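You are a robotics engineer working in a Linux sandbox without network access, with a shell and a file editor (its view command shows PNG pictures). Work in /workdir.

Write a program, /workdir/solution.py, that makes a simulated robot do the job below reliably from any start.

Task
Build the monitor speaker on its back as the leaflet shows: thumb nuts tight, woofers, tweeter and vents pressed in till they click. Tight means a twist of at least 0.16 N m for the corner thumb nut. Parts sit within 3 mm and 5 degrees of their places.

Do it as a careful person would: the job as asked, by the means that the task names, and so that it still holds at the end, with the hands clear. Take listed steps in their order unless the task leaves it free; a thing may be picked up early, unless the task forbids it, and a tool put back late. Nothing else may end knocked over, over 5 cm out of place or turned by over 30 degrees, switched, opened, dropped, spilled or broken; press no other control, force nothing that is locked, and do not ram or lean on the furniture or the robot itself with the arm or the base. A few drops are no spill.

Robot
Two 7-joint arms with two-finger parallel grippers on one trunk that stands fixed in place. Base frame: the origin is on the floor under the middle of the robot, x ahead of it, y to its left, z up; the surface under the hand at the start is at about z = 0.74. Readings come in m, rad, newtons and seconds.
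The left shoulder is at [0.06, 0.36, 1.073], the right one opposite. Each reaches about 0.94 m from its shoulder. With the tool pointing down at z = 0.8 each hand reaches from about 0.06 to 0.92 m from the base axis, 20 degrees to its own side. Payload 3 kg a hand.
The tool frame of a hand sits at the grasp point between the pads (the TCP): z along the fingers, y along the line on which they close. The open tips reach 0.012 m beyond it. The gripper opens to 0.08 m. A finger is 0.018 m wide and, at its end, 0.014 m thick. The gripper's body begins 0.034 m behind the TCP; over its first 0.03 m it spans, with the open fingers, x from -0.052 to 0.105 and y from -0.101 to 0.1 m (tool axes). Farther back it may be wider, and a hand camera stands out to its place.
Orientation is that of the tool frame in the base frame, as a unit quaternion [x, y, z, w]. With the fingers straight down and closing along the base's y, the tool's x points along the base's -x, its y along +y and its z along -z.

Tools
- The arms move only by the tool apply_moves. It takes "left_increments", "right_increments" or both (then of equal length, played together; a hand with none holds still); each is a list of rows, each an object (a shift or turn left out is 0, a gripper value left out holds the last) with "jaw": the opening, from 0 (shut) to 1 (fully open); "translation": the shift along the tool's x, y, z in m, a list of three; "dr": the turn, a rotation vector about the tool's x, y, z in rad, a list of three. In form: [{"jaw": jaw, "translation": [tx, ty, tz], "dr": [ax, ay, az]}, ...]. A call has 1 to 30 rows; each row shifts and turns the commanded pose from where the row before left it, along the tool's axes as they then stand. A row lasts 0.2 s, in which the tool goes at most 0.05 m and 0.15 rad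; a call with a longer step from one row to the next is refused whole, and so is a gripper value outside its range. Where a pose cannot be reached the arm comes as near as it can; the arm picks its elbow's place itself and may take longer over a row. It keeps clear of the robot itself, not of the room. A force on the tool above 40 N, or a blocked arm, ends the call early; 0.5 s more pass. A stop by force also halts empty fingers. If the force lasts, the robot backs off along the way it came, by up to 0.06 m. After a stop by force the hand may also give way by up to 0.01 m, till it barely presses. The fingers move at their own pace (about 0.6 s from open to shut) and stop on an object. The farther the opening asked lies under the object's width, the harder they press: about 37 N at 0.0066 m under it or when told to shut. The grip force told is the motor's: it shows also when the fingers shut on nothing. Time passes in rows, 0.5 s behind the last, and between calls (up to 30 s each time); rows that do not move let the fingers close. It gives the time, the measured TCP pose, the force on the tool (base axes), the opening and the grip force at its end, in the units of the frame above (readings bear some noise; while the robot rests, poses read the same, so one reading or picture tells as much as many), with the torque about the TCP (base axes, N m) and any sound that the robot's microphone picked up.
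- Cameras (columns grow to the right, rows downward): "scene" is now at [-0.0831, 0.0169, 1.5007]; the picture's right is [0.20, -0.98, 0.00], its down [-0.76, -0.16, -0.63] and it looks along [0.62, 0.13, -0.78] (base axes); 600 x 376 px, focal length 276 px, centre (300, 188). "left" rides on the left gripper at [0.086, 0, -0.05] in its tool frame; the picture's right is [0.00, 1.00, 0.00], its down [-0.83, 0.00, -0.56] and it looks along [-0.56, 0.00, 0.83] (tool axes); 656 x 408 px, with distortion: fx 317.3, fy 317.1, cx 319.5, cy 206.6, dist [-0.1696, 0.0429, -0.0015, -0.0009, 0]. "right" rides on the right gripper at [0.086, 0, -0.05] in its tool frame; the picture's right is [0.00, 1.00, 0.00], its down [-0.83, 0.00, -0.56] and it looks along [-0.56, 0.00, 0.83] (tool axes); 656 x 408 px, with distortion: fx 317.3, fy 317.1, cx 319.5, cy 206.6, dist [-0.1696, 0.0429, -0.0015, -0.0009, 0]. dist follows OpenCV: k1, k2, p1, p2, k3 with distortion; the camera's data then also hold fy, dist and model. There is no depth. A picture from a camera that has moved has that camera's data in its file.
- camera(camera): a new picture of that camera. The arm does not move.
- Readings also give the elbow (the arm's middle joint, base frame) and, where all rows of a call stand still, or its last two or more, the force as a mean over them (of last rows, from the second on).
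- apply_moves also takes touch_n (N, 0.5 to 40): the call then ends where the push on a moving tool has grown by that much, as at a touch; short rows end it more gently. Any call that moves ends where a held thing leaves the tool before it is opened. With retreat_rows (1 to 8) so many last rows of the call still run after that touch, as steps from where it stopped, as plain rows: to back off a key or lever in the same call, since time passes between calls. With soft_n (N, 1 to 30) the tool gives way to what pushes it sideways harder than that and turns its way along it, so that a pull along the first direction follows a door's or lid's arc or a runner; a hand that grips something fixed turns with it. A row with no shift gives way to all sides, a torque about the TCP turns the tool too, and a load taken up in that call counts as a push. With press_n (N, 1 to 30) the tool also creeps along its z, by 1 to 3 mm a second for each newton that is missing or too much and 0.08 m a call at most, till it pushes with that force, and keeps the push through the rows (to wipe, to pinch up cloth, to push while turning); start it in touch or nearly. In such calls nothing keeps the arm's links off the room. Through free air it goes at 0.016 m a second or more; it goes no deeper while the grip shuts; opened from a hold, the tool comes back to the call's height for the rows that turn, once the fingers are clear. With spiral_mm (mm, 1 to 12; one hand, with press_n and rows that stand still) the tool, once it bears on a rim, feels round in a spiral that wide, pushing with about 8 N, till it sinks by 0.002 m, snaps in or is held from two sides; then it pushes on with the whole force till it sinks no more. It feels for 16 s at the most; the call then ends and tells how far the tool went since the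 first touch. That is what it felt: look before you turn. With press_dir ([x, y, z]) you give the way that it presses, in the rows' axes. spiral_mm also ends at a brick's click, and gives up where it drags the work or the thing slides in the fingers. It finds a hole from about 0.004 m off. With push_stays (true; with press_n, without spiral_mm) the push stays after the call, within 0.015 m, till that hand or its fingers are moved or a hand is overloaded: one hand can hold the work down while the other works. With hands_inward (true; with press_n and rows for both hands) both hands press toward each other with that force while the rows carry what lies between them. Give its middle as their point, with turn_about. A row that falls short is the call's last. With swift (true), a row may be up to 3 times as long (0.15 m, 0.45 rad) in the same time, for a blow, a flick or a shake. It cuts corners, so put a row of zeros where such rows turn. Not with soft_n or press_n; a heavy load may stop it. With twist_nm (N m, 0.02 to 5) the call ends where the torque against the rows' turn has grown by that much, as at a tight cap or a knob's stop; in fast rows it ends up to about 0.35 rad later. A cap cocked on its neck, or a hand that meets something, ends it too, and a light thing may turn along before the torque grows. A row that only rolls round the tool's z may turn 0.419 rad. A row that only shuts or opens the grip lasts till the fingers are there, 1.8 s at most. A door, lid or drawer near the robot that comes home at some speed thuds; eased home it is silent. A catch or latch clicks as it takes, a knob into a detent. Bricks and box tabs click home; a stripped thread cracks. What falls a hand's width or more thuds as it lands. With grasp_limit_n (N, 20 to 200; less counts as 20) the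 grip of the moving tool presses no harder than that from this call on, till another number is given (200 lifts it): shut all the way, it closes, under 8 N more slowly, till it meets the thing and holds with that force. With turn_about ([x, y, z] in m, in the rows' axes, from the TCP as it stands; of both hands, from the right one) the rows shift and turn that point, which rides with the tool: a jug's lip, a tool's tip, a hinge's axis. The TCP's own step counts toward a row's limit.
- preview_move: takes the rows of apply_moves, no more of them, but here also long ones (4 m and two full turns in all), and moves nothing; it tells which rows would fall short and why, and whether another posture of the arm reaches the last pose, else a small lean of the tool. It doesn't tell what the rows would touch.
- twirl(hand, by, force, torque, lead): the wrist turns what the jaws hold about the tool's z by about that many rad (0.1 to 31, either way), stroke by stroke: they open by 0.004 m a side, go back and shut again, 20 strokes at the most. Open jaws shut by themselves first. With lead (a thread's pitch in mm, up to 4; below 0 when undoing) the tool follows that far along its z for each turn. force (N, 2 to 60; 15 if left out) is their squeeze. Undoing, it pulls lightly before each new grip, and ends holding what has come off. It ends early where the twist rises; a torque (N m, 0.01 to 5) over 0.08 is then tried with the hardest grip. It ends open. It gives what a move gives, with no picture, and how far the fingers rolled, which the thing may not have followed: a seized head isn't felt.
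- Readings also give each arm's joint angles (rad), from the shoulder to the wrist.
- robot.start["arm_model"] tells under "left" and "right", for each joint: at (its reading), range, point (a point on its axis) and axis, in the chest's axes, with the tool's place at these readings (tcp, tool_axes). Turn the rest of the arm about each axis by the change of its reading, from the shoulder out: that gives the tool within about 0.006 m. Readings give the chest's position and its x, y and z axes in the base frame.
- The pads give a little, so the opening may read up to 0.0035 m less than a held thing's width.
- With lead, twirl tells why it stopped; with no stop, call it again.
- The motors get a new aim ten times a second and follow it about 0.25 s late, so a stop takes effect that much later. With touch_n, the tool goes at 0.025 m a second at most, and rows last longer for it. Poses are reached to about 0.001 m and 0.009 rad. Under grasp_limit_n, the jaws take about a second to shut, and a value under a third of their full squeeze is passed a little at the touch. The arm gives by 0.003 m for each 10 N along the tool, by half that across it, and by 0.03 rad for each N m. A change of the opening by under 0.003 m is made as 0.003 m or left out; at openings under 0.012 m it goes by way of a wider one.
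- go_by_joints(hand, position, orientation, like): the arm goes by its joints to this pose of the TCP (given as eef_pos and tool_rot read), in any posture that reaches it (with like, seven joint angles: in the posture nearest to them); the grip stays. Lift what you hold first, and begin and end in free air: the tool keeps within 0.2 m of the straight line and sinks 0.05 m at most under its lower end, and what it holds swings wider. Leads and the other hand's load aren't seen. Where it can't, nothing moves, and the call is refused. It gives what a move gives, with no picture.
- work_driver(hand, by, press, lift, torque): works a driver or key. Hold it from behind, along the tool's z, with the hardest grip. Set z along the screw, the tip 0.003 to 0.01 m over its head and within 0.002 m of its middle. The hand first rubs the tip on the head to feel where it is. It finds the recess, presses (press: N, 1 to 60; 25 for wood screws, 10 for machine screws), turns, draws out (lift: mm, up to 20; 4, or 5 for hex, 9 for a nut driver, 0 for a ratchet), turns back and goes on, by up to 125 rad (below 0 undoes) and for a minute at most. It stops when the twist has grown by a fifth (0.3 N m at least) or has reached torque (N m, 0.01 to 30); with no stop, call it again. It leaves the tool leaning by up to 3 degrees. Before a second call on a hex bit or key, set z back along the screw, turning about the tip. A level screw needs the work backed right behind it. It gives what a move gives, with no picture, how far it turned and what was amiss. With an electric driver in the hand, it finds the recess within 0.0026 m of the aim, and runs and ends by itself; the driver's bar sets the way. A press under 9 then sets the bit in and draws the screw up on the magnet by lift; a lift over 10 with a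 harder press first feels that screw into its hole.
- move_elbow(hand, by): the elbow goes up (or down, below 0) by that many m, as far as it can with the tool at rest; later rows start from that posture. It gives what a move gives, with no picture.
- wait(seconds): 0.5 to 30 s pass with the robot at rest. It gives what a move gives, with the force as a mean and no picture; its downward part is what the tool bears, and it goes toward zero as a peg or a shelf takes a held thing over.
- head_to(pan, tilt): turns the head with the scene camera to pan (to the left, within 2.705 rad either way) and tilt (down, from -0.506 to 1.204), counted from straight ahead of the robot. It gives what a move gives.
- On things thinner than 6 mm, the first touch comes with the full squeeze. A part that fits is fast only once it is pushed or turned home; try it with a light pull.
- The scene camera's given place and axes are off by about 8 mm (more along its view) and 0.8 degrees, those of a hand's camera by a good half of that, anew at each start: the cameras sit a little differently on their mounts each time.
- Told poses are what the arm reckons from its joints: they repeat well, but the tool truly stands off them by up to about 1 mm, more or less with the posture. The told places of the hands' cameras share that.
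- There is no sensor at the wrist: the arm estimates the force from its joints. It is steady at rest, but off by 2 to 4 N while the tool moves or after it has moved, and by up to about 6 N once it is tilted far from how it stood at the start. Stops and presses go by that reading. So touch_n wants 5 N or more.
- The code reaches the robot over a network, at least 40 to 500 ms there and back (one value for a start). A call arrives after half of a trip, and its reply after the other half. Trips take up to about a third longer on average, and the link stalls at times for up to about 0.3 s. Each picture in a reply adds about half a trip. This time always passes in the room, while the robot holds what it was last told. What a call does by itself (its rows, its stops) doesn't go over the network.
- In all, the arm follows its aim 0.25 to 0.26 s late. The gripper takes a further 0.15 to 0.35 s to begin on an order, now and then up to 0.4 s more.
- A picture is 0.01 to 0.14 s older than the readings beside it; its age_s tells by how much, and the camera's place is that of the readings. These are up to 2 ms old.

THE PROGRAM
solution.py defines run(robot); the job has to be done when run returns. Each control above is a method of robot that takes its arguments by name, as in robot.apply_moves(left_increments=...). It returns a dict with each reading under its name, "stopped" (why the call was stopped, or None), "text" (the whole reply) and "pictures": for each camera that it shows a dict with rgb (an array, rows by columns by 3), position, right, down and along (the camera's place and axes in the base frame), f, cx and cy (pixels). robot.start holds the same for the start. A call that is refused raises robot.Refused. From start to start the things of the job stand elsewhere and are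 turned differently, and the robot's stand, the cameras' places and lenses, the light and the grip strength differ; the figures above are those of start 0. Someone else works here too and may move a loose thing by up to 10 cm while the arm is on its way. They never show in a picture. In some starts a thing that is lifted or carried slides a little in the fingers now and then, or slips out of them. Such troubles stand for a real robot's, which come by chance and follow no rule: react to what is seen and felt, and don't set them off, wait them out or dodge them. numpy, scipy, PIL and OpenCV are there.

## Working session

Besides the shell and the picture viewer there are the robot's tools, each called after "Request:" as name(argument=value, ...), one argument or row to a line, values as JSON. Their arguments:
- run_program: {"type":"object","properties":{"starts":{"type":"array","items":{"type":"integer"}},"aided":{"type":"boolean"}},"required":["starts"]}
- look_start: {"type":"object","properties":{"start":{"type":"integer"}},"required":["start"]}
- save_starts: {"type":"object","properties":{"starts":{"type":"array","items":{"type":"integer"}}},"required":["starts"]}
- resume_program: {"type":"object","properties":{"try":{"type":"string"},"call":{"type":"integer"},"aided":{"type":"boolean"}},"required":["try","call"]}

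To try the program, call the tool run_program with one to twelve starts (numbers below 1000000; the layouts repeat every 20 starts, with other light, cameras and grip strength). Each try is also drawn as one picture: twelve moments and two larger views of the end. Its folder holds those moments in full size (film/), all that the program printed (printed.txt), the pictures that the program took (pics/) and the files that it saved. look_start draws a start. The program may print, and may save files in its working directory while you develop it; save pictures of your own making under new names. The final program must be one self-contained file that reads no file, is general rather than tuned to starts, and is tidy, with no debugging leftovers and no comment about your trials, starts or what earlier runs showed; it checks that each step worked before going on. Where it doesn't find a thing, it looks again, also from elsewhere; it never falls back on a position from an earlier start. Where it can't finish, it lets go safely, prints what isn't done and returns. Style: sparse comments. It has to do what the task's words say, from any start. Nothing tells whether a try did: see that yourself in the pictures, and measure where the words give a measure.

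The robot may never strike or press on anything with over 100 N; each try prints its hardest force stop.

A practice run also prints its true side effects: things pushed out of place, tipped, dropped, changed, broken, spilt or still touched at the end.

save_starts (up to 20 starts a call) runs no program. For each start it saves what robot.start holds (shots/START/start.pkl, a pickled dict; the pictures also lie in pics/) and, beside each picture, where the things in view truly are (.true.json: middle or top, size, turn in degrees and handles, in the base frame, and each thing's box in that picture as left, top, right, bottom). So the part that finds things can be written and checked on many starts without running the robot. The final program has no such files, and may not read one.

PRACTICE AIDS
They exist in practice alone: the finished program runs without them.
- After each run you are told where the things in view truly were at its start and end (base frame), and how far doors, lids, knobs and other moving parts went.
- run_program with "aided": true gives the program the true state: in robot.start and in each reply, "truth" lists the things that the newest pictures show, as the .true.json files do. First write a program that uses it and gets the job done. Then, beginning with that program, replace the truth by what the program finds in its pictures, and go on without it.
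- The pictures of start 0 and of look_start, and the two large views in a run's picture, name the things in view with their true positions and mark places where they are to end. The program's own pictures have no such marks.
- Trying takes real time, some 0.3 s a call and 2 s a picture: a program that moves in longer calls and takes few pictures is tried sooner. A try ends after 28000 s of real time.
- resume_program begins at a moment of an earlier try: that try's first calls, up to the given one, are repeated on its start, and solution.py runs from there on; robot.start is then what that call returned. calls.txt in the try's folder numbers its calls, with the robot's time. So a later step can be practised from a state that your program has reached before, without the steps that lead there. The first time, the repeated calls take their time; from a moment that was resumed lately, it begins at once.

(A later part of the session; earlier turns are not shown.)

```bash
cd /workdir; cat > base0.py <<'E'
import numpy as np, cv2, pickle, time
from scipy.spatial.transform import Rotation as Rot

def Rz(a): return Rot.from_rotvec([0,0,a]).as_matrix()
def Ry(a): return Rot.from_rotvec([0,a,0]).as_matrix()
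def Rx(a): return Rot.from_rotvec([a,0,0]).as_matrix()
DOWN=np.diag([-1.,1,-1])
D=np.pi/180
class B:
    def __init__(s,robot):
        s.r=robot; s.st=robot.start; s.n=0
    def pose(s,h):
        return np.array(s.st[h+'_eef_pos']),Rot.from_quat(s.st[h+'_tool_rot']).as_matrix()
    def call(s,name,**k):
        r=getattr(s.r,name)(**k)
        s.st={**s.st,**r}
        return r
    def rows(s,p0,R0,p1,R1,step=0.045,turn=0.14):
        rv=Rot.from_matrix(R0.T@R1).as_rotvec()
        n=int(max(1,np.ceil(np.linalg.norm(p1-p0)/step),np.ceil(np.linalg.norm(rv)/turn)))
        out=[];R=R0;dR=Rot.from_rotvec(rv/n).as_matrix()
        for i in range(n):
            out.append({'translation':list(map(float,R.T@(p1-p0)/n)),'dr':list(map(float,rv/n))})
            R=R@dR
        return out
    def go(s,h,p,R=None,step=0.045,jaw=None,**k):
        p0,R0=s.pose(h)
        if R is None:R=R0
        rows=s.rows(p0,R0,np.array(p,float),R,step)
        if jaw is not None: rows[0]['jaw']=jaw
        while rows:
            r=s.call('apply_moves',**{h+'_increments':rows[:30]},**k); rows=rows[30:]
            if r['stopped']: print('stopped',r['stopped']);break
        p1,R1=s.pose(h)
        print(h,'go',np.round(p,4),'err',np.round((p1-p)*1e3,1),np.round(Rot.from_matrix(R1@R.T).as_rotvec(),3),'t',s.st['t'],list(r.get('pictures',{})))
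        return r
    def snap(s,c,name):
        r=s.call('camera',camera=c)
        pic=r['pictures'][c]
        pickle.dump({'pic':pic,'st':{k:v for k,v in s.st.items() if k!='pictures'}},open(name+'.pkl','wb'))
        cv2.imwrite(name+'.png',pic['rgb'][:,:,::-1])
        return pic
    def cam_to(s,h,cp,R):
        return s.go(h,np.array(cp)-R@np.array([0.086,0,-0.05]),R)
E
cat base0.py > solution.py; cat >> solution.py <<'E'
def run(robot):
    b=B(robot)
    print([x for x in dir(robot) if not x.startswith('_')])
    print(robot.start.get('truth'))
    r=b.go('right',[0.5,-0.35,1.05])
    print(r['text']); print(r.keys())
    r=b.call('head_to',pan=0.15,tilt=0.75); print(r['text'],r.keys())
    b.snap('scene','sc0')
    R=Ry(-30*D)@DOWN
    b.cam_to('left',[0.62,0.15,0.98],R)
    b.snap('left','l0')
    for i,(y,z) in enumerate([(0.22,0.97),(0.08,0.97),(0.08,0.91),(0.22,0.91)]):
        b.cam_to('left',[0.72,y,z],R)
        b.snap('left',f'l{i+1}')
    b.go('left',[0.6,0.2,1.05],DOWN)
    R=Ry(34*D)@DOWN
    b.cam_to('left',[0.597,0.145,1.05],R); b.snap('left','f0')
    b.cam_to('left',[0.457,0.13,1.0],R); b.snap('left','b0')
    b.cam_to('left',[0.61,0.385,1.02],R); b.snap('left','r0')
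    b.cam_to('left',[0.44,0.4,0.98],R); b.snap('left','p0')
    b.go('left',[0.5,0.4,1.05],DOWN)
    b.cam_to('right',[0.411,-0.139,0.92],R); b.snap('right','c0')
    b.cam_to('right',[0.6,-0.12,0.94],R); b.snap('right','v0')
    b.cam_to('right',[0.72,-0.1,0.94],R); b.snap('right','w0')
E
```

```text
(no output)
```

Request:
run_program(
  starts=[0],
  aided=true,
)

```text
start 0: the program ran to its end; ended at 34 s after 29 calls; force stops 0; side effects: none; picture: runs/003_start0/film.png
truly, at the start (base frame, m): speaker frame middle [0.597, 0.145, 0.792], turned -88.0 degrees; crossover board middle [0.411, -0.139, 0.75], turned -90.0 degrees; damping pad middle [0.418, 0.45, 0.755], turned -132.0 degrees; damping pad middle [0.455, 0.349, 0.755], turned -44.0 degrees; long side board middle [0.612, 0.385, 0.783], turned -90.0 degrees; long side board middle [0.657, 0.385, 0.783], turned -90.0 degrees; short side board middle [0.567, 0.443, 0.783], turned -90.0 degrees; short side board middle [0.567, 0.327, 0.783], turned -90.0 degrees; front baffle middle [0.457, 0.13, 0.758], turned -90.0 degrees; corner thumb nut middle [0.552, -0.276, 0.747], turned 38.0 degrees; corner thumb nut middle [0.451, -0.292, 0.747], turned 34.0 degrees; corner thumb nut middle [0.367, 0.045, 0.747], turned 25.0 degrees; corner thumb nut middle [0.43, -0.037, 0.747], turned -29.0 degrees; tweeter middle [0.738, 0.262, 0.752], turned 12.0 degrees; bass vent middle [0.6, -0.017, 0.751], turned -67.0 degrees; bass vent middle [0.622, -0.183, 0.751], turned 139.0 degrees
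truly, at the end (base frame, m): speaker frame middle [0.597, 0.145, 0.792], turned -88.0 degrees; crossover board middle [0.411, -0.139, 0.75], turned -90.0 degrees; damping pad middle [0.418, 0.45, 0.755], turned -132.0 degrees; damping pad middle [0.455, 0.349, 0.755], turned -44.0 degrees; long side board middle [0.612, 0.385, 0.783], turned -90.0 degrees; long side board middle [0.657, 0.385, 0.783], turned -90.0 degrees; short side board middle [0.567, 0.443, 0.783], turned -90.0 degrees; short side board middle [0.567, 0.327, 0.783], turned -90.0 degrees; front baffle middle [0.457, 0.13, 0.758], turned -90.0 degrees; corner thumb nut middle [0.552, -0.276, 0.747], turned 38.0 degrees; corner thumb nut middle [0.451, -0.292, 0.747], turned 34.0 degrees; corner thumb nut middle [0.367, 0.045, 0.747], turned 25.0 degrees; corner thumb nut middle [0.43, -0.037, 0.747], turned -29.0 degrees; tweeter middle [0.738, 0.262, 0.752], turned 12.0 degrees; bass vent middle [0.6, -0.017, 0.751], turned -67.0 degrees; bass vent middle [0.622, -0.183, 0.751], turned 139.0 degrees
 'right_moment', 'right_finger_gap', 'right_finger_force', 'right_joint angles', 'right_elbow', "right joints allow a turn about the tool's z of", 'chest position', 'chest axes', 'head pan, tilt', 'truth', 'pictures'])
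t: 3.0
left_eef_pos: [0.5798, 0.3795, 1.0102]
left_tool_rot: [0.0, 1.0, 0.0, 0.0]
left_force: [0.2, 0.0, -1.2]
left_moment: [0.0, -0.1, 0.01]
left_finger_gap: 0.0799
left_finger_force: 0.0
left_joint angles: [-0.037, -0.01, 0.0, 2.248, 0.0, 0.904, -0.037]
left_elbow: [0.1391, 0.363, 1.3901]
right_eef_pos: [0.4994, -0.3499, 1.0499]
right_tool_rot: [0.0, 1.0, 0.0, 0.0]
right_force: [-0.8, 0.8, -0.9]
right_moment: [0.15, -0.07, 0.25]
right_finger_gap: 0.0799
right_finger_force: 0.0
right_joint angles: [0.066, -0.3, -0.042, 2.454, -0.014, 0.988, 0.033]
right_elbow: [0.0449, -0.3641, 1.3991]
chest position: [0.0001, -0.0, 1.073]
chest axes: [[1.0, 0.0, 0.0], [0.0, 1.0, 0.0], [0.0, 0.0, 1.0]]
head pan, tilt: [0.148, 0.75] dict_keys(['stopped', 'text', 't', 'left_eef_pos', 'left_tool_rot', 'left_force', 'left_moment', 'left_finger_gap', 'left_finger_force', 'left_joint angles', 'left_elbow', 'right_eef_pos', 'right_tool_rot', 'right_force', 'right_moment', 'right_finger_gap', 'right_finger_force', 'right_joint angles', 'right_elbow', 'chest position', 'chest axes', 'head pan, tilt', 'truth', 'pictures'])
left go [0.7195 0.15   0.9797] err [-0.2 -0.7  0.8] [ 0. -0.  0.] t 5.4 []
left go [0.8195 0.22   0.9697] err [-0.2  0.7 -1. ] [-0.003  0.002 -0.003] t 7.1 []
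left go [0.8195 0.08   0.9697] err [ 0.7  0.  -0.4] [ 0. -0.  0.] t 9.1 []
left go [0.8195 0.08   0.9097] err [ 0.4 -0.4  0.9] [ 0.    -0.002  0.   ] t 10.5 []
left go [0.8195 0.22   0.9097] err [-0.9 -0.2  0.4] [-0.001 -0.002 -0.002] t 12.4 []
left go [0.6  0.2  1.05] err [ 0.8 -1.3 -0.2] [ 0.006 -0.002  0.002] t 14.7 []
left go [0.6403 0.145  0.9605] err [-1.3  0.6  0.8] [0.001 0.001 0.002] t 17.2 []
left go [0.5003 0.13   0.9105] err [ 0.8 -0.2  0.8] [ 0.001 -0.001  0.004] t 19.2 []
left go [0.6533 0.385  0.9305] err [ 1.2 -2.4 -2. ] [-0.002  0.001 -0.001] t 22.4 []
left go [0.4833 0.4    0.8905] err [0.9 1.3 0. ] [-0.003  0.001  0.003] t 25.1 []
left go [0.5  0.4  1.05] err [-0.4 -0.7 -0.6] [ 0.002  0.002 -0.006] t 27.1 []
right go [ 0.4543 -0.139   0.8305] err [-0.2  0.  -0.2] [-0.002  0.001 -0.001] t 29.3 []
right go [ 0.6433 -0.12    0.8505] err [ 0.3 -0.9  0.8] [ 0.001 -0.001 -0.002] t 31.3 []
right go [ 0.7633 -0.1     0.8505] err [-65.  -10.7   0.5] [ 0.001 -0.001 -0.002] t 33.3 []
```

```bash
cd /workdir/runs/003_start0; ls . pics film; cat calls.txt | cut -c1-250| head -20; head -c 3500 printed.txt | cut -c1-900; grep -n "joints allow" printed.txt | cut -c1-300; python3 -c "
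import cv2,numpy as np
for i in range(5):
    im=cv2.imread(f'l{i}.png')[::-1,::-1]
    cv2.imwrite(f'/workdir/v/l{i}.png',cv2.resize(im,None,fx=2.2,fy=2.2,interpolation=cv2.INTER_CUBIC))
"
```

```text
.:
b0.pkl
b0.png
c0.pkl
c0.png
calls.txt
f0.pkl
f0.png
film
film.png
l0.pkl
l0.png
l1.pkl
l1.png
l2.pkl
l2.png
l3.pkl
l3.png
l4.pkl
l4.png
p0.pkl
p0.png
pics
printed.txt
r0.pkl
r0.png
sc0.pkl
sc0.png
solution.py
v0.pkl
v0.png
w0.pkl
w0.png

film:
00_0s.png
01_3s.png
02_3s.png
03_9s.png
04_9s.png
05_15s.png
06_15s.png
07_22s.png
08_22s.png
09_29s.png
10_29s.png
11_34s.png

pics:
000_left.json
000_left.png
000_right.json
000_right.png
000_scene.json
000_scene.png
003_scene.json
003_scene.png
005_left.json
005_left.png
007_left.json
007_left.png
010_left.json
010_left.png
012_left.json
012_left.png
014_left.json
014_left.png
018_left.json
018_left.png
020_left.json
020_left.png
023_left.json
023_left.png
025_left.json
025_left.png
029_right.json
029_right.png
031_right.json
031_right.png
033_right.json
033_right.png
1 1.6 s apply_moves
2 3.0 s head_to
3 3.2 s camera
4 5.4 s apply_moves
5 5.7 s camera
6 7.1 s apply_moves
7 7.3 s camera
8 9.1 s apply_moves
9 9.3 s camera
10 10.5 s apply_moves
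11 10.8 s camera
12 12.4 s apply_moves
13 12.6 s camera
14 14.7 s apply_moves
15 17.2 s apply_moves
16 17.4 s camera
17 19.2 s apply_moves
18 19.4 s camera
19 22.4 s apply_moves
20 22.6 s camera
['Refused', 'start']
[{'name': 'speaker frame', 'centre': [0.597, 0.145, 0.792], 'size': [0.23, 0.12, 0.105], 'yaw': -88.0, 'tilt': 0, 'foot_top_z': [0.74, 0.845]}, {'name': 'crossover board', 'centre': [0.411, -0.139, 0.75], 'size': [0.05, 0.072, 0.021], 'yaw': -90.0, 'tilt': 0, 'foot_top_z': [0.74, 0.761]}, {'name': 'damping pad', 'centre': [0.418, 0.45, 0.755], 'size': [0.048, 0.056, 0.03], 'yaw': -132.0, 'tilt': 0, 'foot_top_z': [0.74, 0.77]}, {'name': 'damping pad', 'centre': [0.455, 0.349, 0.755], 'size': [0.048, 0.056, 0.03], 'yaw': -44.0, 'tilt': 0, 'foot_top_z': [0.74, 0.77]}, {'name': 'long side board', 'centre': [0.612, 0.385, 0.783], 'size': [0.196, 0.006, 0.07], 'yaw': -90.0, 'tilt': 0, 'foot_top_z': [0.748, 0.818]}, {'name': 'long side board', 'centre': [0.657, 0.385, 0.783], 'size': [0.196, 0.006, 0.07], 'yaw': -90.0, 'tilt': 0, 'foot_top_z': [0.748, 0.818]}, {'name': 'short side board', 'cent
right go [ 0.5  -0.35  1.05] err [-0.5  0.5 -0.8] [ 0.004 -0.004  0.002] t 1.6 []
t: 1.6
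left_eef_pos: [0.5799, 0.3794, 1.0098]
left_tool_rot: [0.0, 1.0, 0.0, 0.0]
left_force: [-0.3, 0.2, -0.1]
left_moment: [-0.03, -0.15, 0.06]
left_finger_gap: 0.0799
left_finger_force: 0.1
left_joint angles: [-0.037, -0.01, 0.0, 2.248, 0.0, 0.904, -0.037]
left_elbow: [0.1391, 0.363, 1.3901]
right_eef_pos: [0.4995, -0.3495, 1.0492]
right_tool_rot: [-0.001, 1.0, 0.002, 0.002]
right_force: [-1.6, 0.9, -0.8]
right_moment: [0.16, -0.19, 0.26]
right_finger_gap: 0.0799
right_finger_force: 0.1
right_joint angles: [0.066, -0.302, -0.042, 2.457, -0.012, 0.983, 0.031]
right_elbow: [0.0449, -0.3641, 1.3991]
right joints allow a turn about the tool's z of: [2.094, -3.84]
chest position: [0.0005, 0.0001, 1.073]
chest axes: [[1.0, -0.0001, -0.0004], [0.0001, 1.0, -0.0001], [0.0004, 0.0001, 1.0]]
head pan, tilt: [0.206, 0.89]
dict_keys(['stopped', 'text', 't', 'left_eef_pos', 'left_tool_rot', 'left_force', 'left_moment', 'left_finger_gap', 'left_finger_force', 'left_joint angles', 'left_elbow', 'right_eef_pos', 'right_tool_rot', 'right_force', 'right_moment', 'right_finger_
21:right joints allow a turn about the tool's z of: [2.094, -3.84]
25:dict_keys(['stopped', 'text', 't', 'left_eef_pos', 'left_tool_rot', 'left_force', 'left_moment', 'left_finger_gap', 'left_finger_force', 'left_joint angles', 'left_elbow', 'right_eef_pos', 'right_tool_rot', 'right_force', 'right_moment', 'right_finger_gap', 'right_finger_force', 'right_joint angl
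```

View /workdir/v/l0.png

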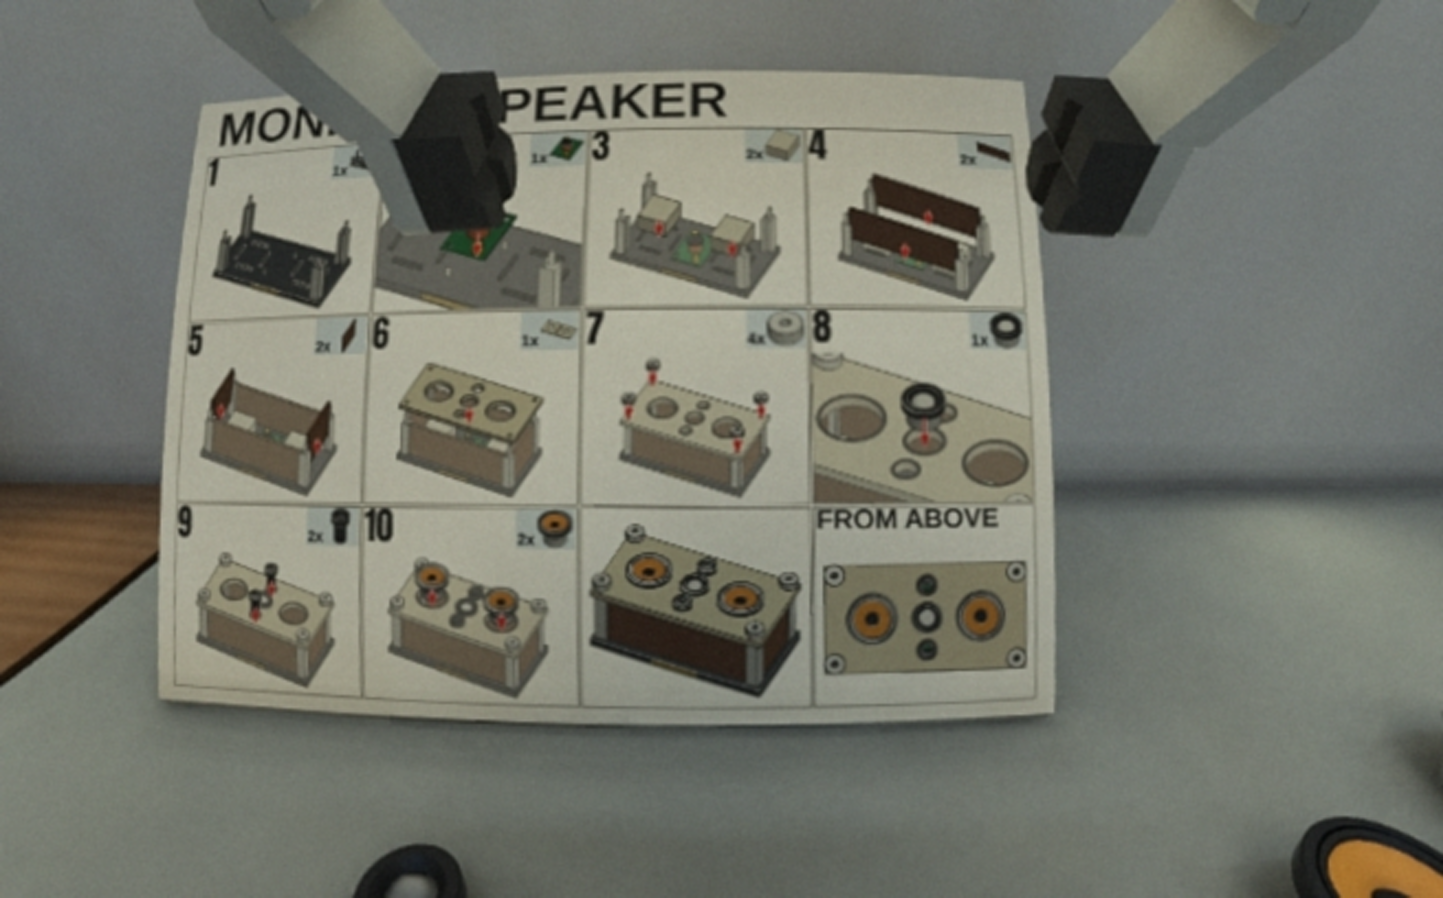

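View /workdir/runs/003_start0/film.png

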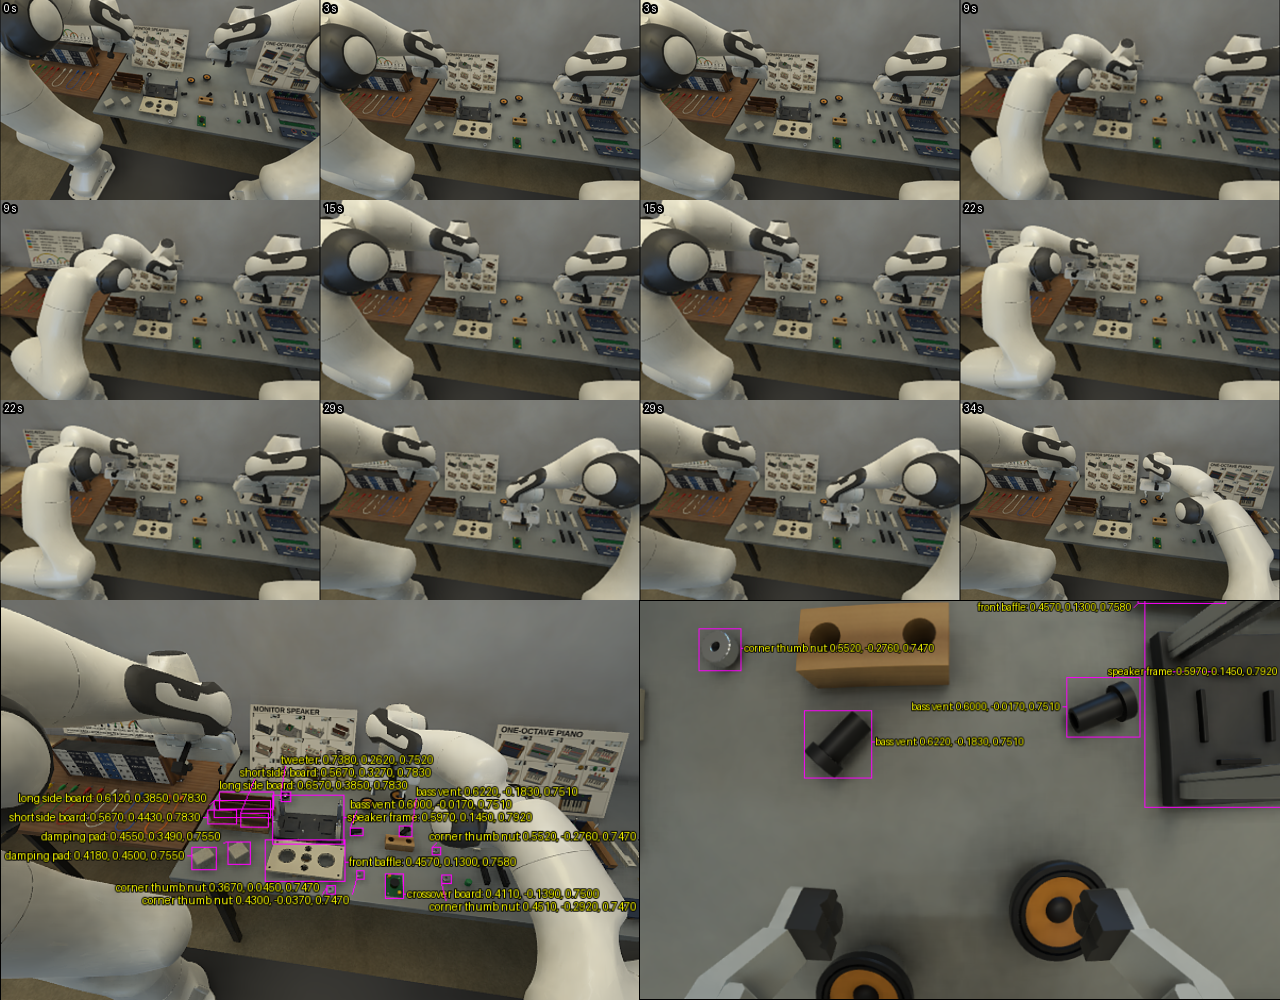

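View /workdir/v/l1.png

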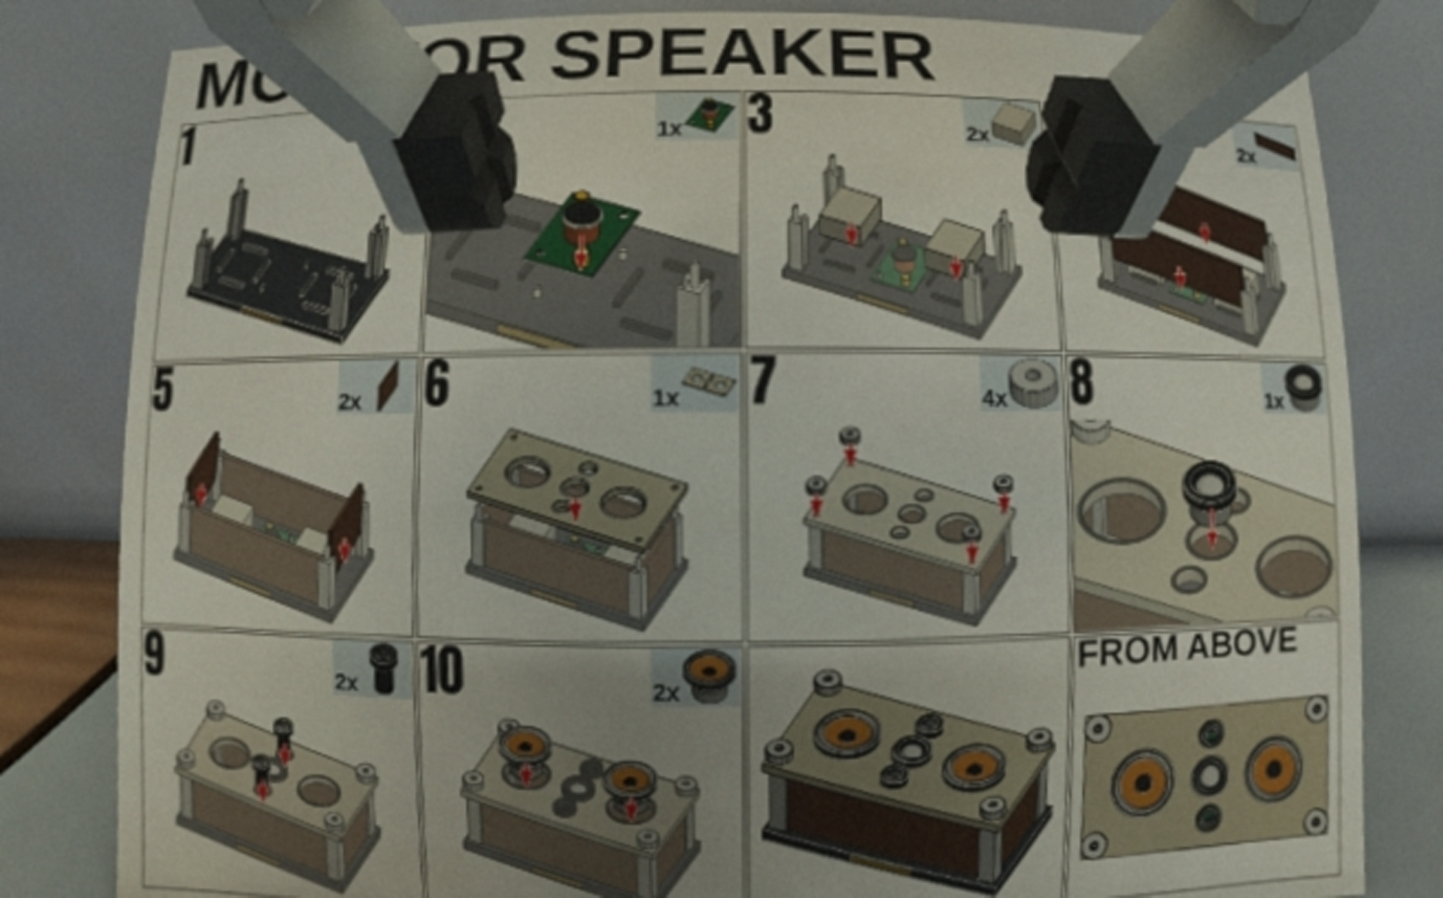

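```bash
cd /workdir; cat > show.py <<'E'
import sys,cv2,numpy as np
# usage: show.py out scale cols gamma file[:x0,y0,x1,y1] ...
out,sc,cols,g=sys.argv[1],float(sys.argv[2]),int(sys.argv[3]),float(sys.argv[4])
ims=[]
for a in sys.argv[5:]:
    f,*c=a.split(':')
    im=cv2.imread(f)
    if c:
        x0,y0,x1,y1=map(int,c[0].split(',')); im=im[y0:y1,x0:x1]
    im=(255*(im/255.)**g).astype(np.uint8)
    im=cv2.resize(im,None,fx=sc,fy=sc,interpolation=cv2.INTER_CUBIC)
    cv2.putText(im,f.split('/')[-1][:-4],(4,14),0,0.5,(0,255,255),1)
    ims.append(im)
H=max(i.shape[0] for i in ims);W=max(i.shape[1] for i in ims)
ims=[cv2.copyMakeBorder(i,0,H-i.shape[0],0,W-i.shape[1],0) for i in ims]
while len(ims)%cols: ims.append(np.zeros_like(ims[0]))
cv2.imwrite(out,np.vstack([np.hstack(ims[i:i+cols]) for i in range(0,len(ims),cols)]))
E
R=runs/003_start0; python3 show.py v/a.png 2.2 1 0.6 $R/f0.png; python3 show.py v/b.png 1.1 2 0.7 $R/b0.png $R/r0.png $R/p0.png $R/c0.png $R/v0.png $R/w0.png
```

```text
(no output)
```

View /workdir/v/a.png

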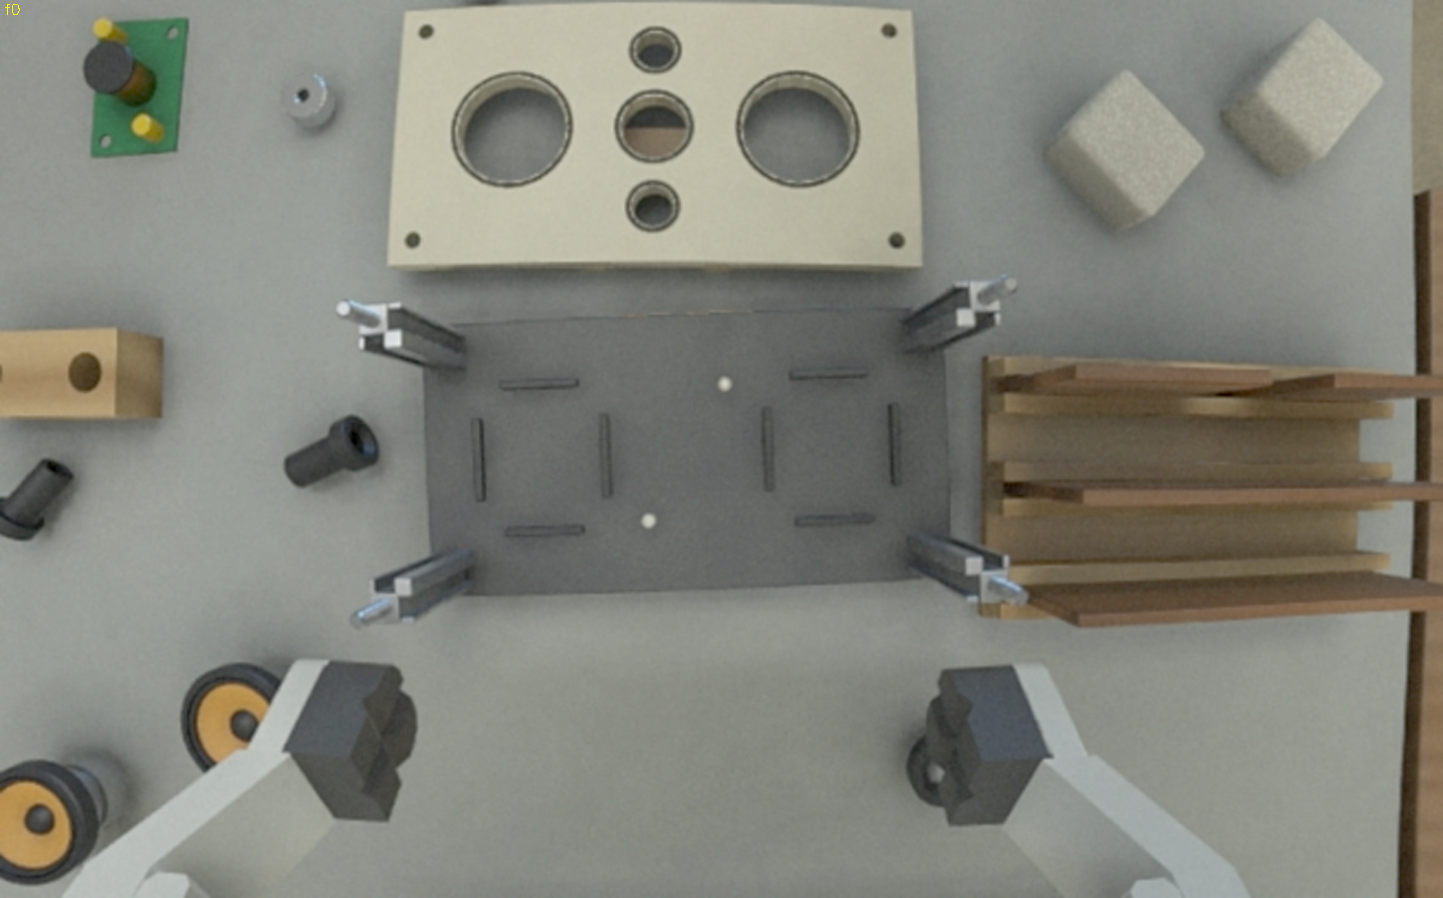

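View /workdir/v/b.png

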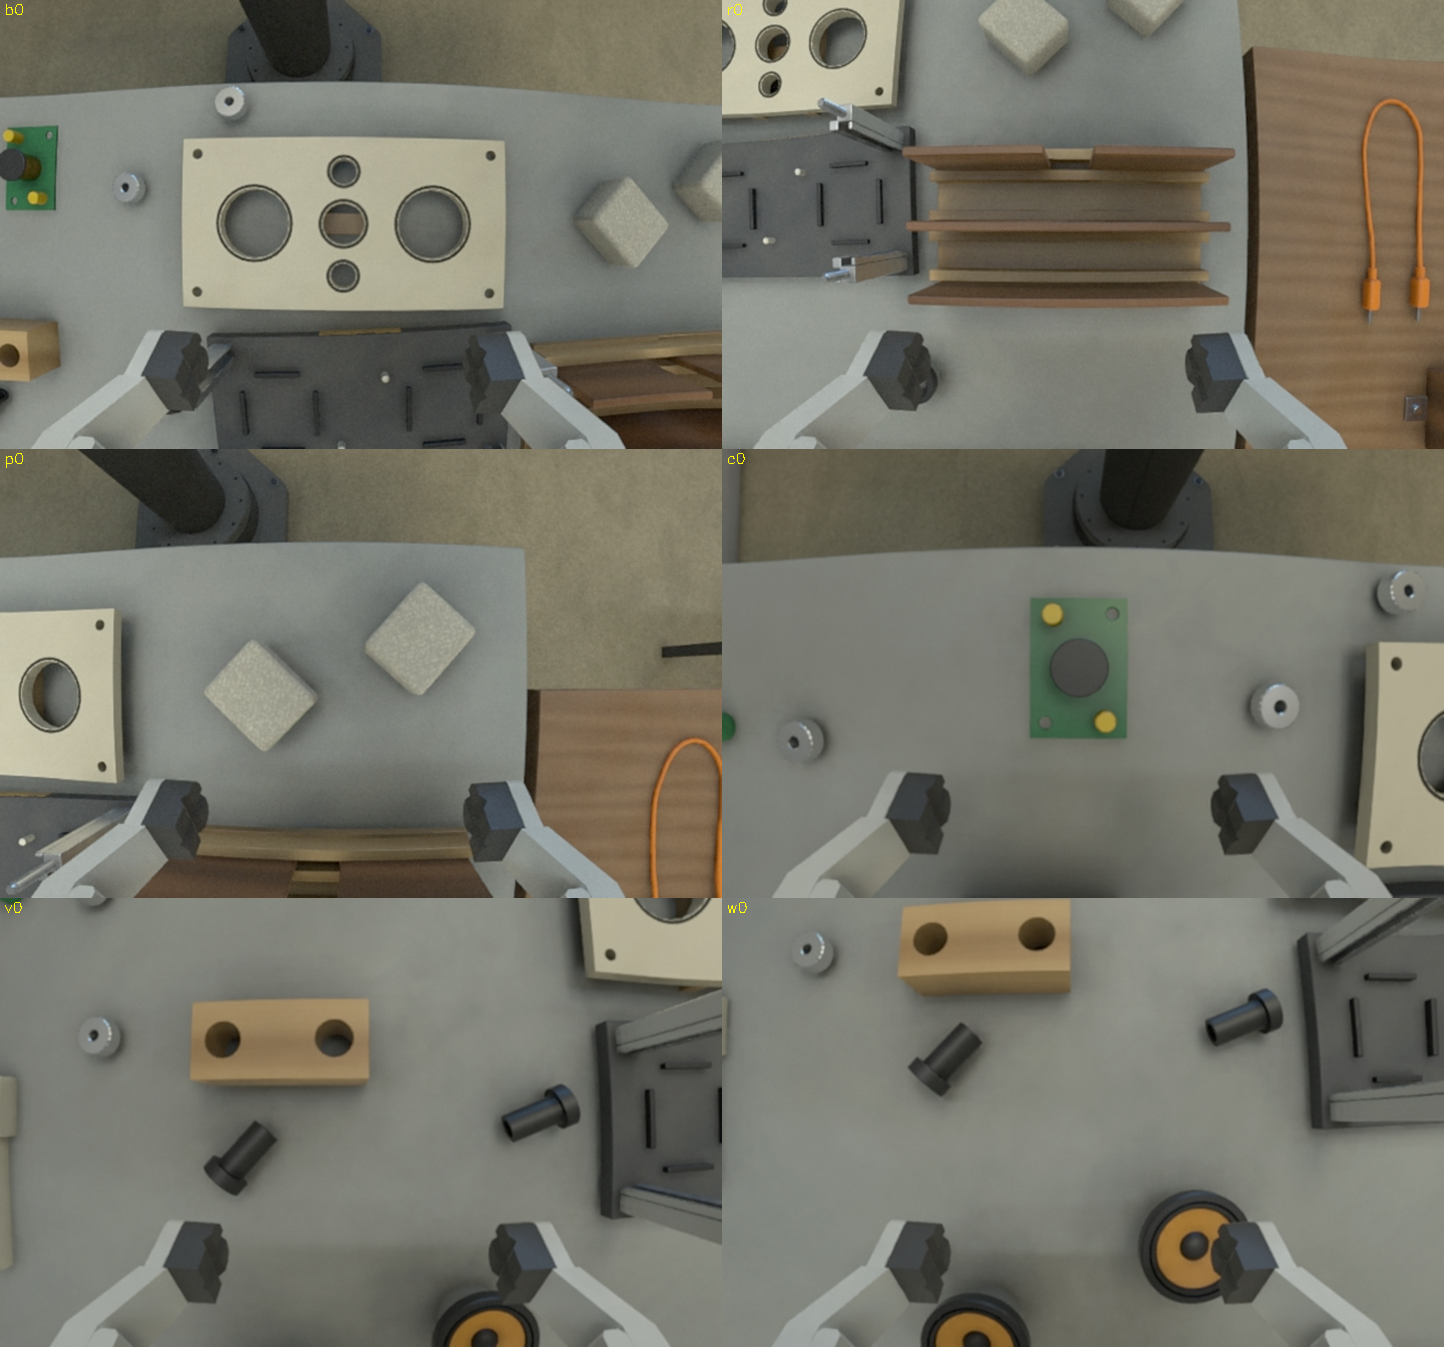

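```bash
cd /workdir; cat base0.py > solution.py; cat >> solution.py <<'E'
def run(robot):
    b=B(robot)
    r=robot.preview_move(right_increments=[{'translation':[-0.3,0,0],'dr':[0,0,0]}]); print(r['text'][:1500]); print({k:v for k,v in r.items() if k not in('text','truth')})
    r=robot.preview_move(right_increments=[{'translation':[0.05,0,0],'dr':[0,0,0]}]); print(r['text'][:1500])
    r=robot.preview_move(right_increments=[{'translation':[0.05,0,0],'dr':[0,0,3.]}]); print(r['text'][:1500])
    b.go('right',[0.5,-0.15,1.05])
    R=Rz(-90*D)@Ry(-50*D)@DOWN
    b.go('left',[0.5,0.25,1.1])
    b.cam_to('left',[0.5,0.13,1.1],R); b.snap('left','h0')
    b.go('right',[0.5,-0.15,1.05],Rz(90*D)@DOWN); b.snap('left','h1')
    b.go('right',[0.5,-0.10,1.05],Rz(90*D)@DOWN,jaw=0.3); b.snap('left','h2')
    b.go('right',[0.5,-0.10,1.1],Rz(0*D)@DOWN,jaw=1); b.snap('left','h3')
    b.go('right',[0.5,-0.2,1.1],Ry(0*D)@DOWN); 
    b.go('right',[0.5,-0.15,1.1],Rx(90*D)@DOWN); b.snap('left','h4')
    b.go('right',[0.45,-0.35,1.1],DOWN)
    b.go('left',[0.457,0.13,1.0],DOWN)
    k=0
    for z in (0.93,0.87):
      for a in ((0,-80,-160,80) if z>0.9 else (80,0,-80,-160)):
        b.go('left',[0.457,0.13,z+0.0],Rz(0)@DOWN) if (a==80 and z>0.9) else None
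        b.go('left',[0.457,0.13,z],Rz(a*D)@DOWN); b.snap('left',f'cl{k}'); k+=1
    b.go('left',[0.457,0.13,0.97],Rz(-60*D)@DOWN)
    k=0
    for a,x,y,z in [(0,0.597,0.145,0.92),(-90,0.597,0.145,0.92),(0,0.56,0.25,0.88),(0,0.64,0.25,0.88),(-90,0.64,0.25,0.88),(-90,0.56,0.25,0.88),(-160,0.6,0.145,0.92),(-45,0.6,0.38,0.9),(0,0.6,0.38,0.9),(0,0.72,0.26,0.88)]:
        b.go('left',[x,y,z],Rz(a*D)@DOWN); b.snap('left',f'fr{k}'); k+=1
    b.go('left',[0.45,0.45,1.05],DOWN)
    k=0
    for a in (0,80,-80):
        b.go('right',[0.457,0.13,0.93],Rz(a*D)@DOWN); b.snap('right',f'cr{k}'); k+=1
    k=0
    for a,x,y,z in [(0,0.411,-0.139,0.81),(0,0.43,-0.037,0.79),(0,0.6,-0.03,0.81),(0,0.55,-0.15,0.83),(0,0.72,-0.06,0.82),(0,0.72,-0.16,0.82)]:
        b.go('right',[x,y,z+0.06],Rz(a*D)@DOWN)
        b.go('right',[x,y,z+(0.07 if k==2 else 0)],Rz(a*D)@DOWN); b.snap('right',f'pr{k}'); k+=1
        b.go('right',[x,y,0.92],Rz(a*D)@DOWN)
    b.cam_to('right',[0.63,-0.15,0.83],Ry(-40*D)@DOWN); b.snap('right','wside')
E
```

```text
(no output)
```

Request:
run_program(
  starts=[0],
)

```text
start 0: the program ran to its end; ended at 131 s after 89 calls; force stops 0; side effects: none; picture: runs/004_start0/film.png
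truly, at the start (base frame, m): speaker frame middle [0.597, 0.145, 0.792], turned -88.0 degrees; crossover board middle [0.411, -0.139, 0.75], turned -90.0 degrees; damping pad middle [0.418, 0.45, 0.755], turned -132.0 degrees; damping pad middle [0.455, 0.349, 0.755], turned -44.0 degrees; long side board middle [0.612, 0.385, 0.783], turned -90.0 degrees; long side board middle [0.657, 0.385, 0.783], turned -90.0 degrees; short side board middle [0.567, 0.443, 0.783], turned -90.0 degrees; short side board middle [0.567, 0.327, 0.783], turned -90.0 degrees; front baffle middle [0.457, 0.13, 0.758], turned -90.0 degrees; corner thumb nut middle [0.552, -0.276, 0.747], turned 38.0 degrees; corner thumb nut middle [0.451, -0.292, 0.747], turned 34.0 degrees; corner thumb nut middle [0.367, 0.045, 0.747], turned 25.0 degrees; corner thumb nut middle [0.43, -0.037, 0.747], turned -29.0 degrees; tweeter middle [0.738, 0.262, 0.752], turned 12.0 degrees; bass vent middle [0.6, -0.017, 0.751], turned -67.0 degrees; bass vent middle [0.622, -0.183, 0.751], turned 139.0 degrees
truly, at the end (base frame, m): speaker frame middle [0.597, 0.145, 0.792], turned -88.0 degrees; crossover board middle [0.411, -0.139, 0.75], turned -90.0 degrees; damping pad middle [0.418, 0.45, 0.755], turned -132.0 degrees; damping pad middle [0.455, 0.349, 0.755], turned -44.0 degrees; long side board middle [0.612, 0.385, 0.783], turned -90.0 degrees; long side board middle [0.657, 0.385, 0.783], turned -90.0 degrees; short side board middle [0.567, 0.443, 0.783], turned -90.0 degrees; short side board middle [0.567, 0.327, 0.783], turned -90.0 degrees; front baffle middle [0.457, 0.13, 0.758], turned -90.0 degrees; corner thumb nut middle [0.552, -0.276, 0.747], turned 38.0 degrees; corner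 thumb nut middle [0.451, -0.292, 0.747], turned 34.0 degrees; corner thumb nut middle [0.367, 0.045, 0.747], turned 25.0 degrees; corner thumb nut middle [0.43, -0.037, 0.747], turned -29.0 degrees; tweeter middle [0.738, 0.262, 0.752], turned 12.0 degrees; bass vent middle [0.6, -0.017, 0.751], turned -67.0 degrees; bass vent middle [0.622, -0.183, 0.751], turned 139.0 degrees
0.004  0.004  0.004] t 66.7 []
left go [0.64 0.25 0.88] err [ 0.4 -0.2 -0.2] [0.    0.002 0.   ] t 68.2 []
left go [0.64 0.25 0.88] err [ 0.4  0.2 -0.2] [ 0.006 -0.006 -0.   ] t 71.7 []
left go [0.56 0.25 0.88] err [ 0.1  0.1 -0.5] [-0.004 -0.001  0.006] t 73.2 []
left go [0.6   0.145 0.92 ] err [-0.6 -0.5  0.4] [ 0.001  0.008 -0.005] t 76.1 []
left go [0.6  0.38 0.9 ] err [ 0.  -0.6  1. ] [-0.003 -0.003  0.001] t 80.2 []
left go [0.6  0.38 0.9 ] err [-0.2  0.7 -0.5] [ 0.004 -0.002  0.004] t 82.5 []
left go [0.72 0.26 0.88] err [-0.5 -1.1 -0.7] [0.008 0.002 0.   ] t 84.3 []
left go [0.45 0.45 1.05] err [-0.2  3.2 -2.2] [-0.01  -0.004 -0.002] t 87.2 []
right go [0.457 0.13  0.93 ] err [-1.  -0.1  0.1] [0.    0.    0.004] t 91.1 []
right go [0.457 0.13  0.93 ] err [0.9 0.3 0. ] [ 0.001 -0.004 -0.004] t 94.9 []
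right go [0.457 0.13  0.93 ] err [ 0.8  0.6 -0.3] [ 0.002  0.006 -0.002] t 100.1 []
right go [ 0.411 -0.139  0.87 ] err [ 0.9 -0.6  0.1] [-0.002 -0.006  0.008] t 103.2 []
right go [ 0.411 -0.139  0.81 ] err [-0.1 -0.1  0.4] [-0.002  0.002 -0.004] t 104.5 []
right go [ 0.411 -0.139  0.92 ] err [-0.1 -0.3  0. ] [-0.004  0.    -0.004] t 106.1 []
right go [ 0.43  -0.037  0.85 ] err [-0.2  1.2  0.4] [0.004 0.002 0.002] t 107.4 []
right go [ 0.43  -0.037  0.79 ] err [-0.3 -0.5 -0.7] [0.006 0.    0.002] t 108.5 []
right go [ 0.43  -0.037  0.92 ] err [-0.3  0.5  0.5] [-0.002 -0.004  0.002] t 110.2 []
right go [ 0.6  -0.03  0.87] err [ 0.4 -0.6  0.3] [-0.004  0.002  0.004] t 111.7 []
right go [ 0.6  -0.03  0.88] err [-0.4  1.2 -0.1] [-0.002 -0.002 -0.006] t 112.8 []
right go [ 0.6  -0.03  0.92] err [-0.1 -0.5 -0.2] [0.008 0.    0.004] t 114.1 []
right go [ 0.55 -0.15  0.89] err [-0.5 -0.4  0.2] [ 0.     0.004 -0.006] t 115.4 []
right go [ 0.55 -0.15  0.83] err [0.3 0.  0.6] [ 0.    -0.004  0.002] t 116.5 []
right go [ 0.55 -0.15  0.92] err [ 0.1  0.7 -0.2] [0.    0.002 0.004] t 118.7 []
right go [ 0.72 -0.06  0.88] err [ 1.4 -1.3  0.9] [-0.002 -0.002 -0.006] t 121.5 []
right go [ 0.72 -0.06  0.82] err [-0.5 -0.4 -1. ] [-0.004  0.004  0.006] t 122.7 []
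right go [ 0.72 -0.06  0.92] err [-0.9  1.   0.3] [-0.002 -0.002 -0.004] t 125.1 []
right go [ 0.72 -0.16  0.88] err [ 0.3  0.2 -1.6] [0.008 0.002 0.   ] t 126.5 []
right go [ 0.72 -0.16  0.82] err [0.3 0.3 1.1] [-0.002 -0.004  0.   ] t 127.6 []
right go [ 0.72 -0.16  0.92] err [-0.3  0.  -0.3] [-0.004  0.     0.   ] t 129.2 []
right go [ 0.728 -0.15   0.847] err [-0.  -0.7  0.4] [ 0.006  0.007 -0.004] t 131.0 []
```

```bash
cd /workdir; R=runs/004_start0; head -c 2500 $R/printed.txt | cut -c1-500; python3 show.py v/b.png 1.1 2 0.8 $R/h0.png $R/h1.png $R/h2.png $R/h3.png $R/h4.png $R/wside.png;  python3 show.py v/a.png 1.1 2 0.7 $R/fr{0,1,2,3,4,8}.png
```

```text
right hand would fall short: row 1 (row 1: the arm is stretched; short by 0.11 m and 0.0 rad; no clear posture reaches the last pose from here)
{'stopped': None, 'right hand would fall short': 'row 1 (row 1: the arm is stretched; short by 0.11 m and 0.0 rad; no clear posture reaches the last pose from here)', 'pictures': {}}
every row is in reach
right hand would fall short: row 1 (row 1: joint 7 at its end (1 is at the shoulder); short by 0.007 m and 0.436 rad; another posture of the arm reaches the last pose)
right go [ 0.5  -0.15  1.05] err [-0.1  0.3 -0.2] [ 0.    -0.004  0.   ] t 2.3 []
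left go [0.5  0.25 1.1 ] err [ 0.  -0.5 -0.6] [ 0.002 -0.004  0.002] t 3.8 []
left go [0.5    0.0364 1.1337] err [ 0.2 -0.1  1. ] [-0.001  0.006 -0.007] t 7.1 []
right go [ 0.5  -0.15  1.05] err [0.1 0.3 0. ] [0.    0.003 0.003] t 10.6 []
right go [ 0.5  -0.1   1.05] err [ 0.  -0.2 -0.1] [-0.    -0.003 -0.003] t 12.6 []
right go [ 0.5 -0.1  1.1] err [ 0.4 -0.2  0.5] [ 0.002  0.    -0.006] t 16.0 []
right go [ 0.5 -0.2  1.1] err [-0.6 -0.4 -0.1] [0.004 0.    0.006] t 17.7 []
right go [ 0.5  -0.15  1.1 ] err [1.3 0.1 0.2] [-0.003 -0.001 -0.001] t 20.9 []
right go [ 0.45 -0.35  1.1 ] err [-0.3 -0.1  1. ] [-0.006  0.002 -0.004] t 24.3 []
left go [0.457 0.13  1.   ] err [-0.2  0.5  0.3] [ 0.004 -0.008  0.004] t 27.6 []
left go [0.457 0.13  0.93 ] err [-0.5  0.  -0.5] [0.002 0.    0.002] t 28.8 []
left go [0.457 0.13  0.93 ] err [ 0.1 -0.4 -0.6] [-0.     0.006 -0.006] t 31.8 []
left go [0.457 0.13  0.93 ] err [-0.3 -0.7  0.2] [-0.004 -0.001  0.001] t 34.9 []
left go [0.457 0.13  0.93 ] err [-0.3 -0.6  0.4] [0.004 0.004 0.006] t 40.0 []
left go [0.457 0.13  0.93 ] err [0.  0.2 1. ] [-0.003 -0.003  0.   ] t 42.7 []
left go [0.457 0.13  0.87 ] err [ 0.1  0.3 -0.7] [-0.004 -0.001 -0.004] t 44.2 []
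left go [0.457 0.13  0.87 ] err [0.2 0.1 0.4] [0. 0. 0.] t 47.5 []
left go [0.457 0.13  0.87 ] err [ 0.8 -0.1  0.2] [ 0.002 -0.001 -0.006] t 50.5 []
left go [0.457 0.13  0.87 ] err [-0.3  0.6  0.4] [0.004 0.001 0.001] t 53.6 []
left go [0.457 0.13  0.97 ] err [-0.5 -0.1  0.8] [-0.001 -0.002  0.007] t 57.3 []
left go [0.597 0.145 0.92 ] err [-0.7 -0.8 -1.2] [-0.002  0.002  0.002] t 59.8 []
left go [0.597 0.145 0.92 ] err [1.  0.5 0.8] [ 0.003 -0.006 -0.011] t 63.2 []
left go [0.56 0.25 0.88] err [-1.2  0.3  0.1] [-0.004  0.004  0.004] t 66.7 []
left go [0.64 0.25 0.88] err [ 0.4 -0.2 -0.2] [0.    0.002 0.   ] t 68.2 []
left go [0.64 0.25 0.88] err [ 0.4  0.2 -0.2] [ 0.006 -0.006 -0.   ]
```

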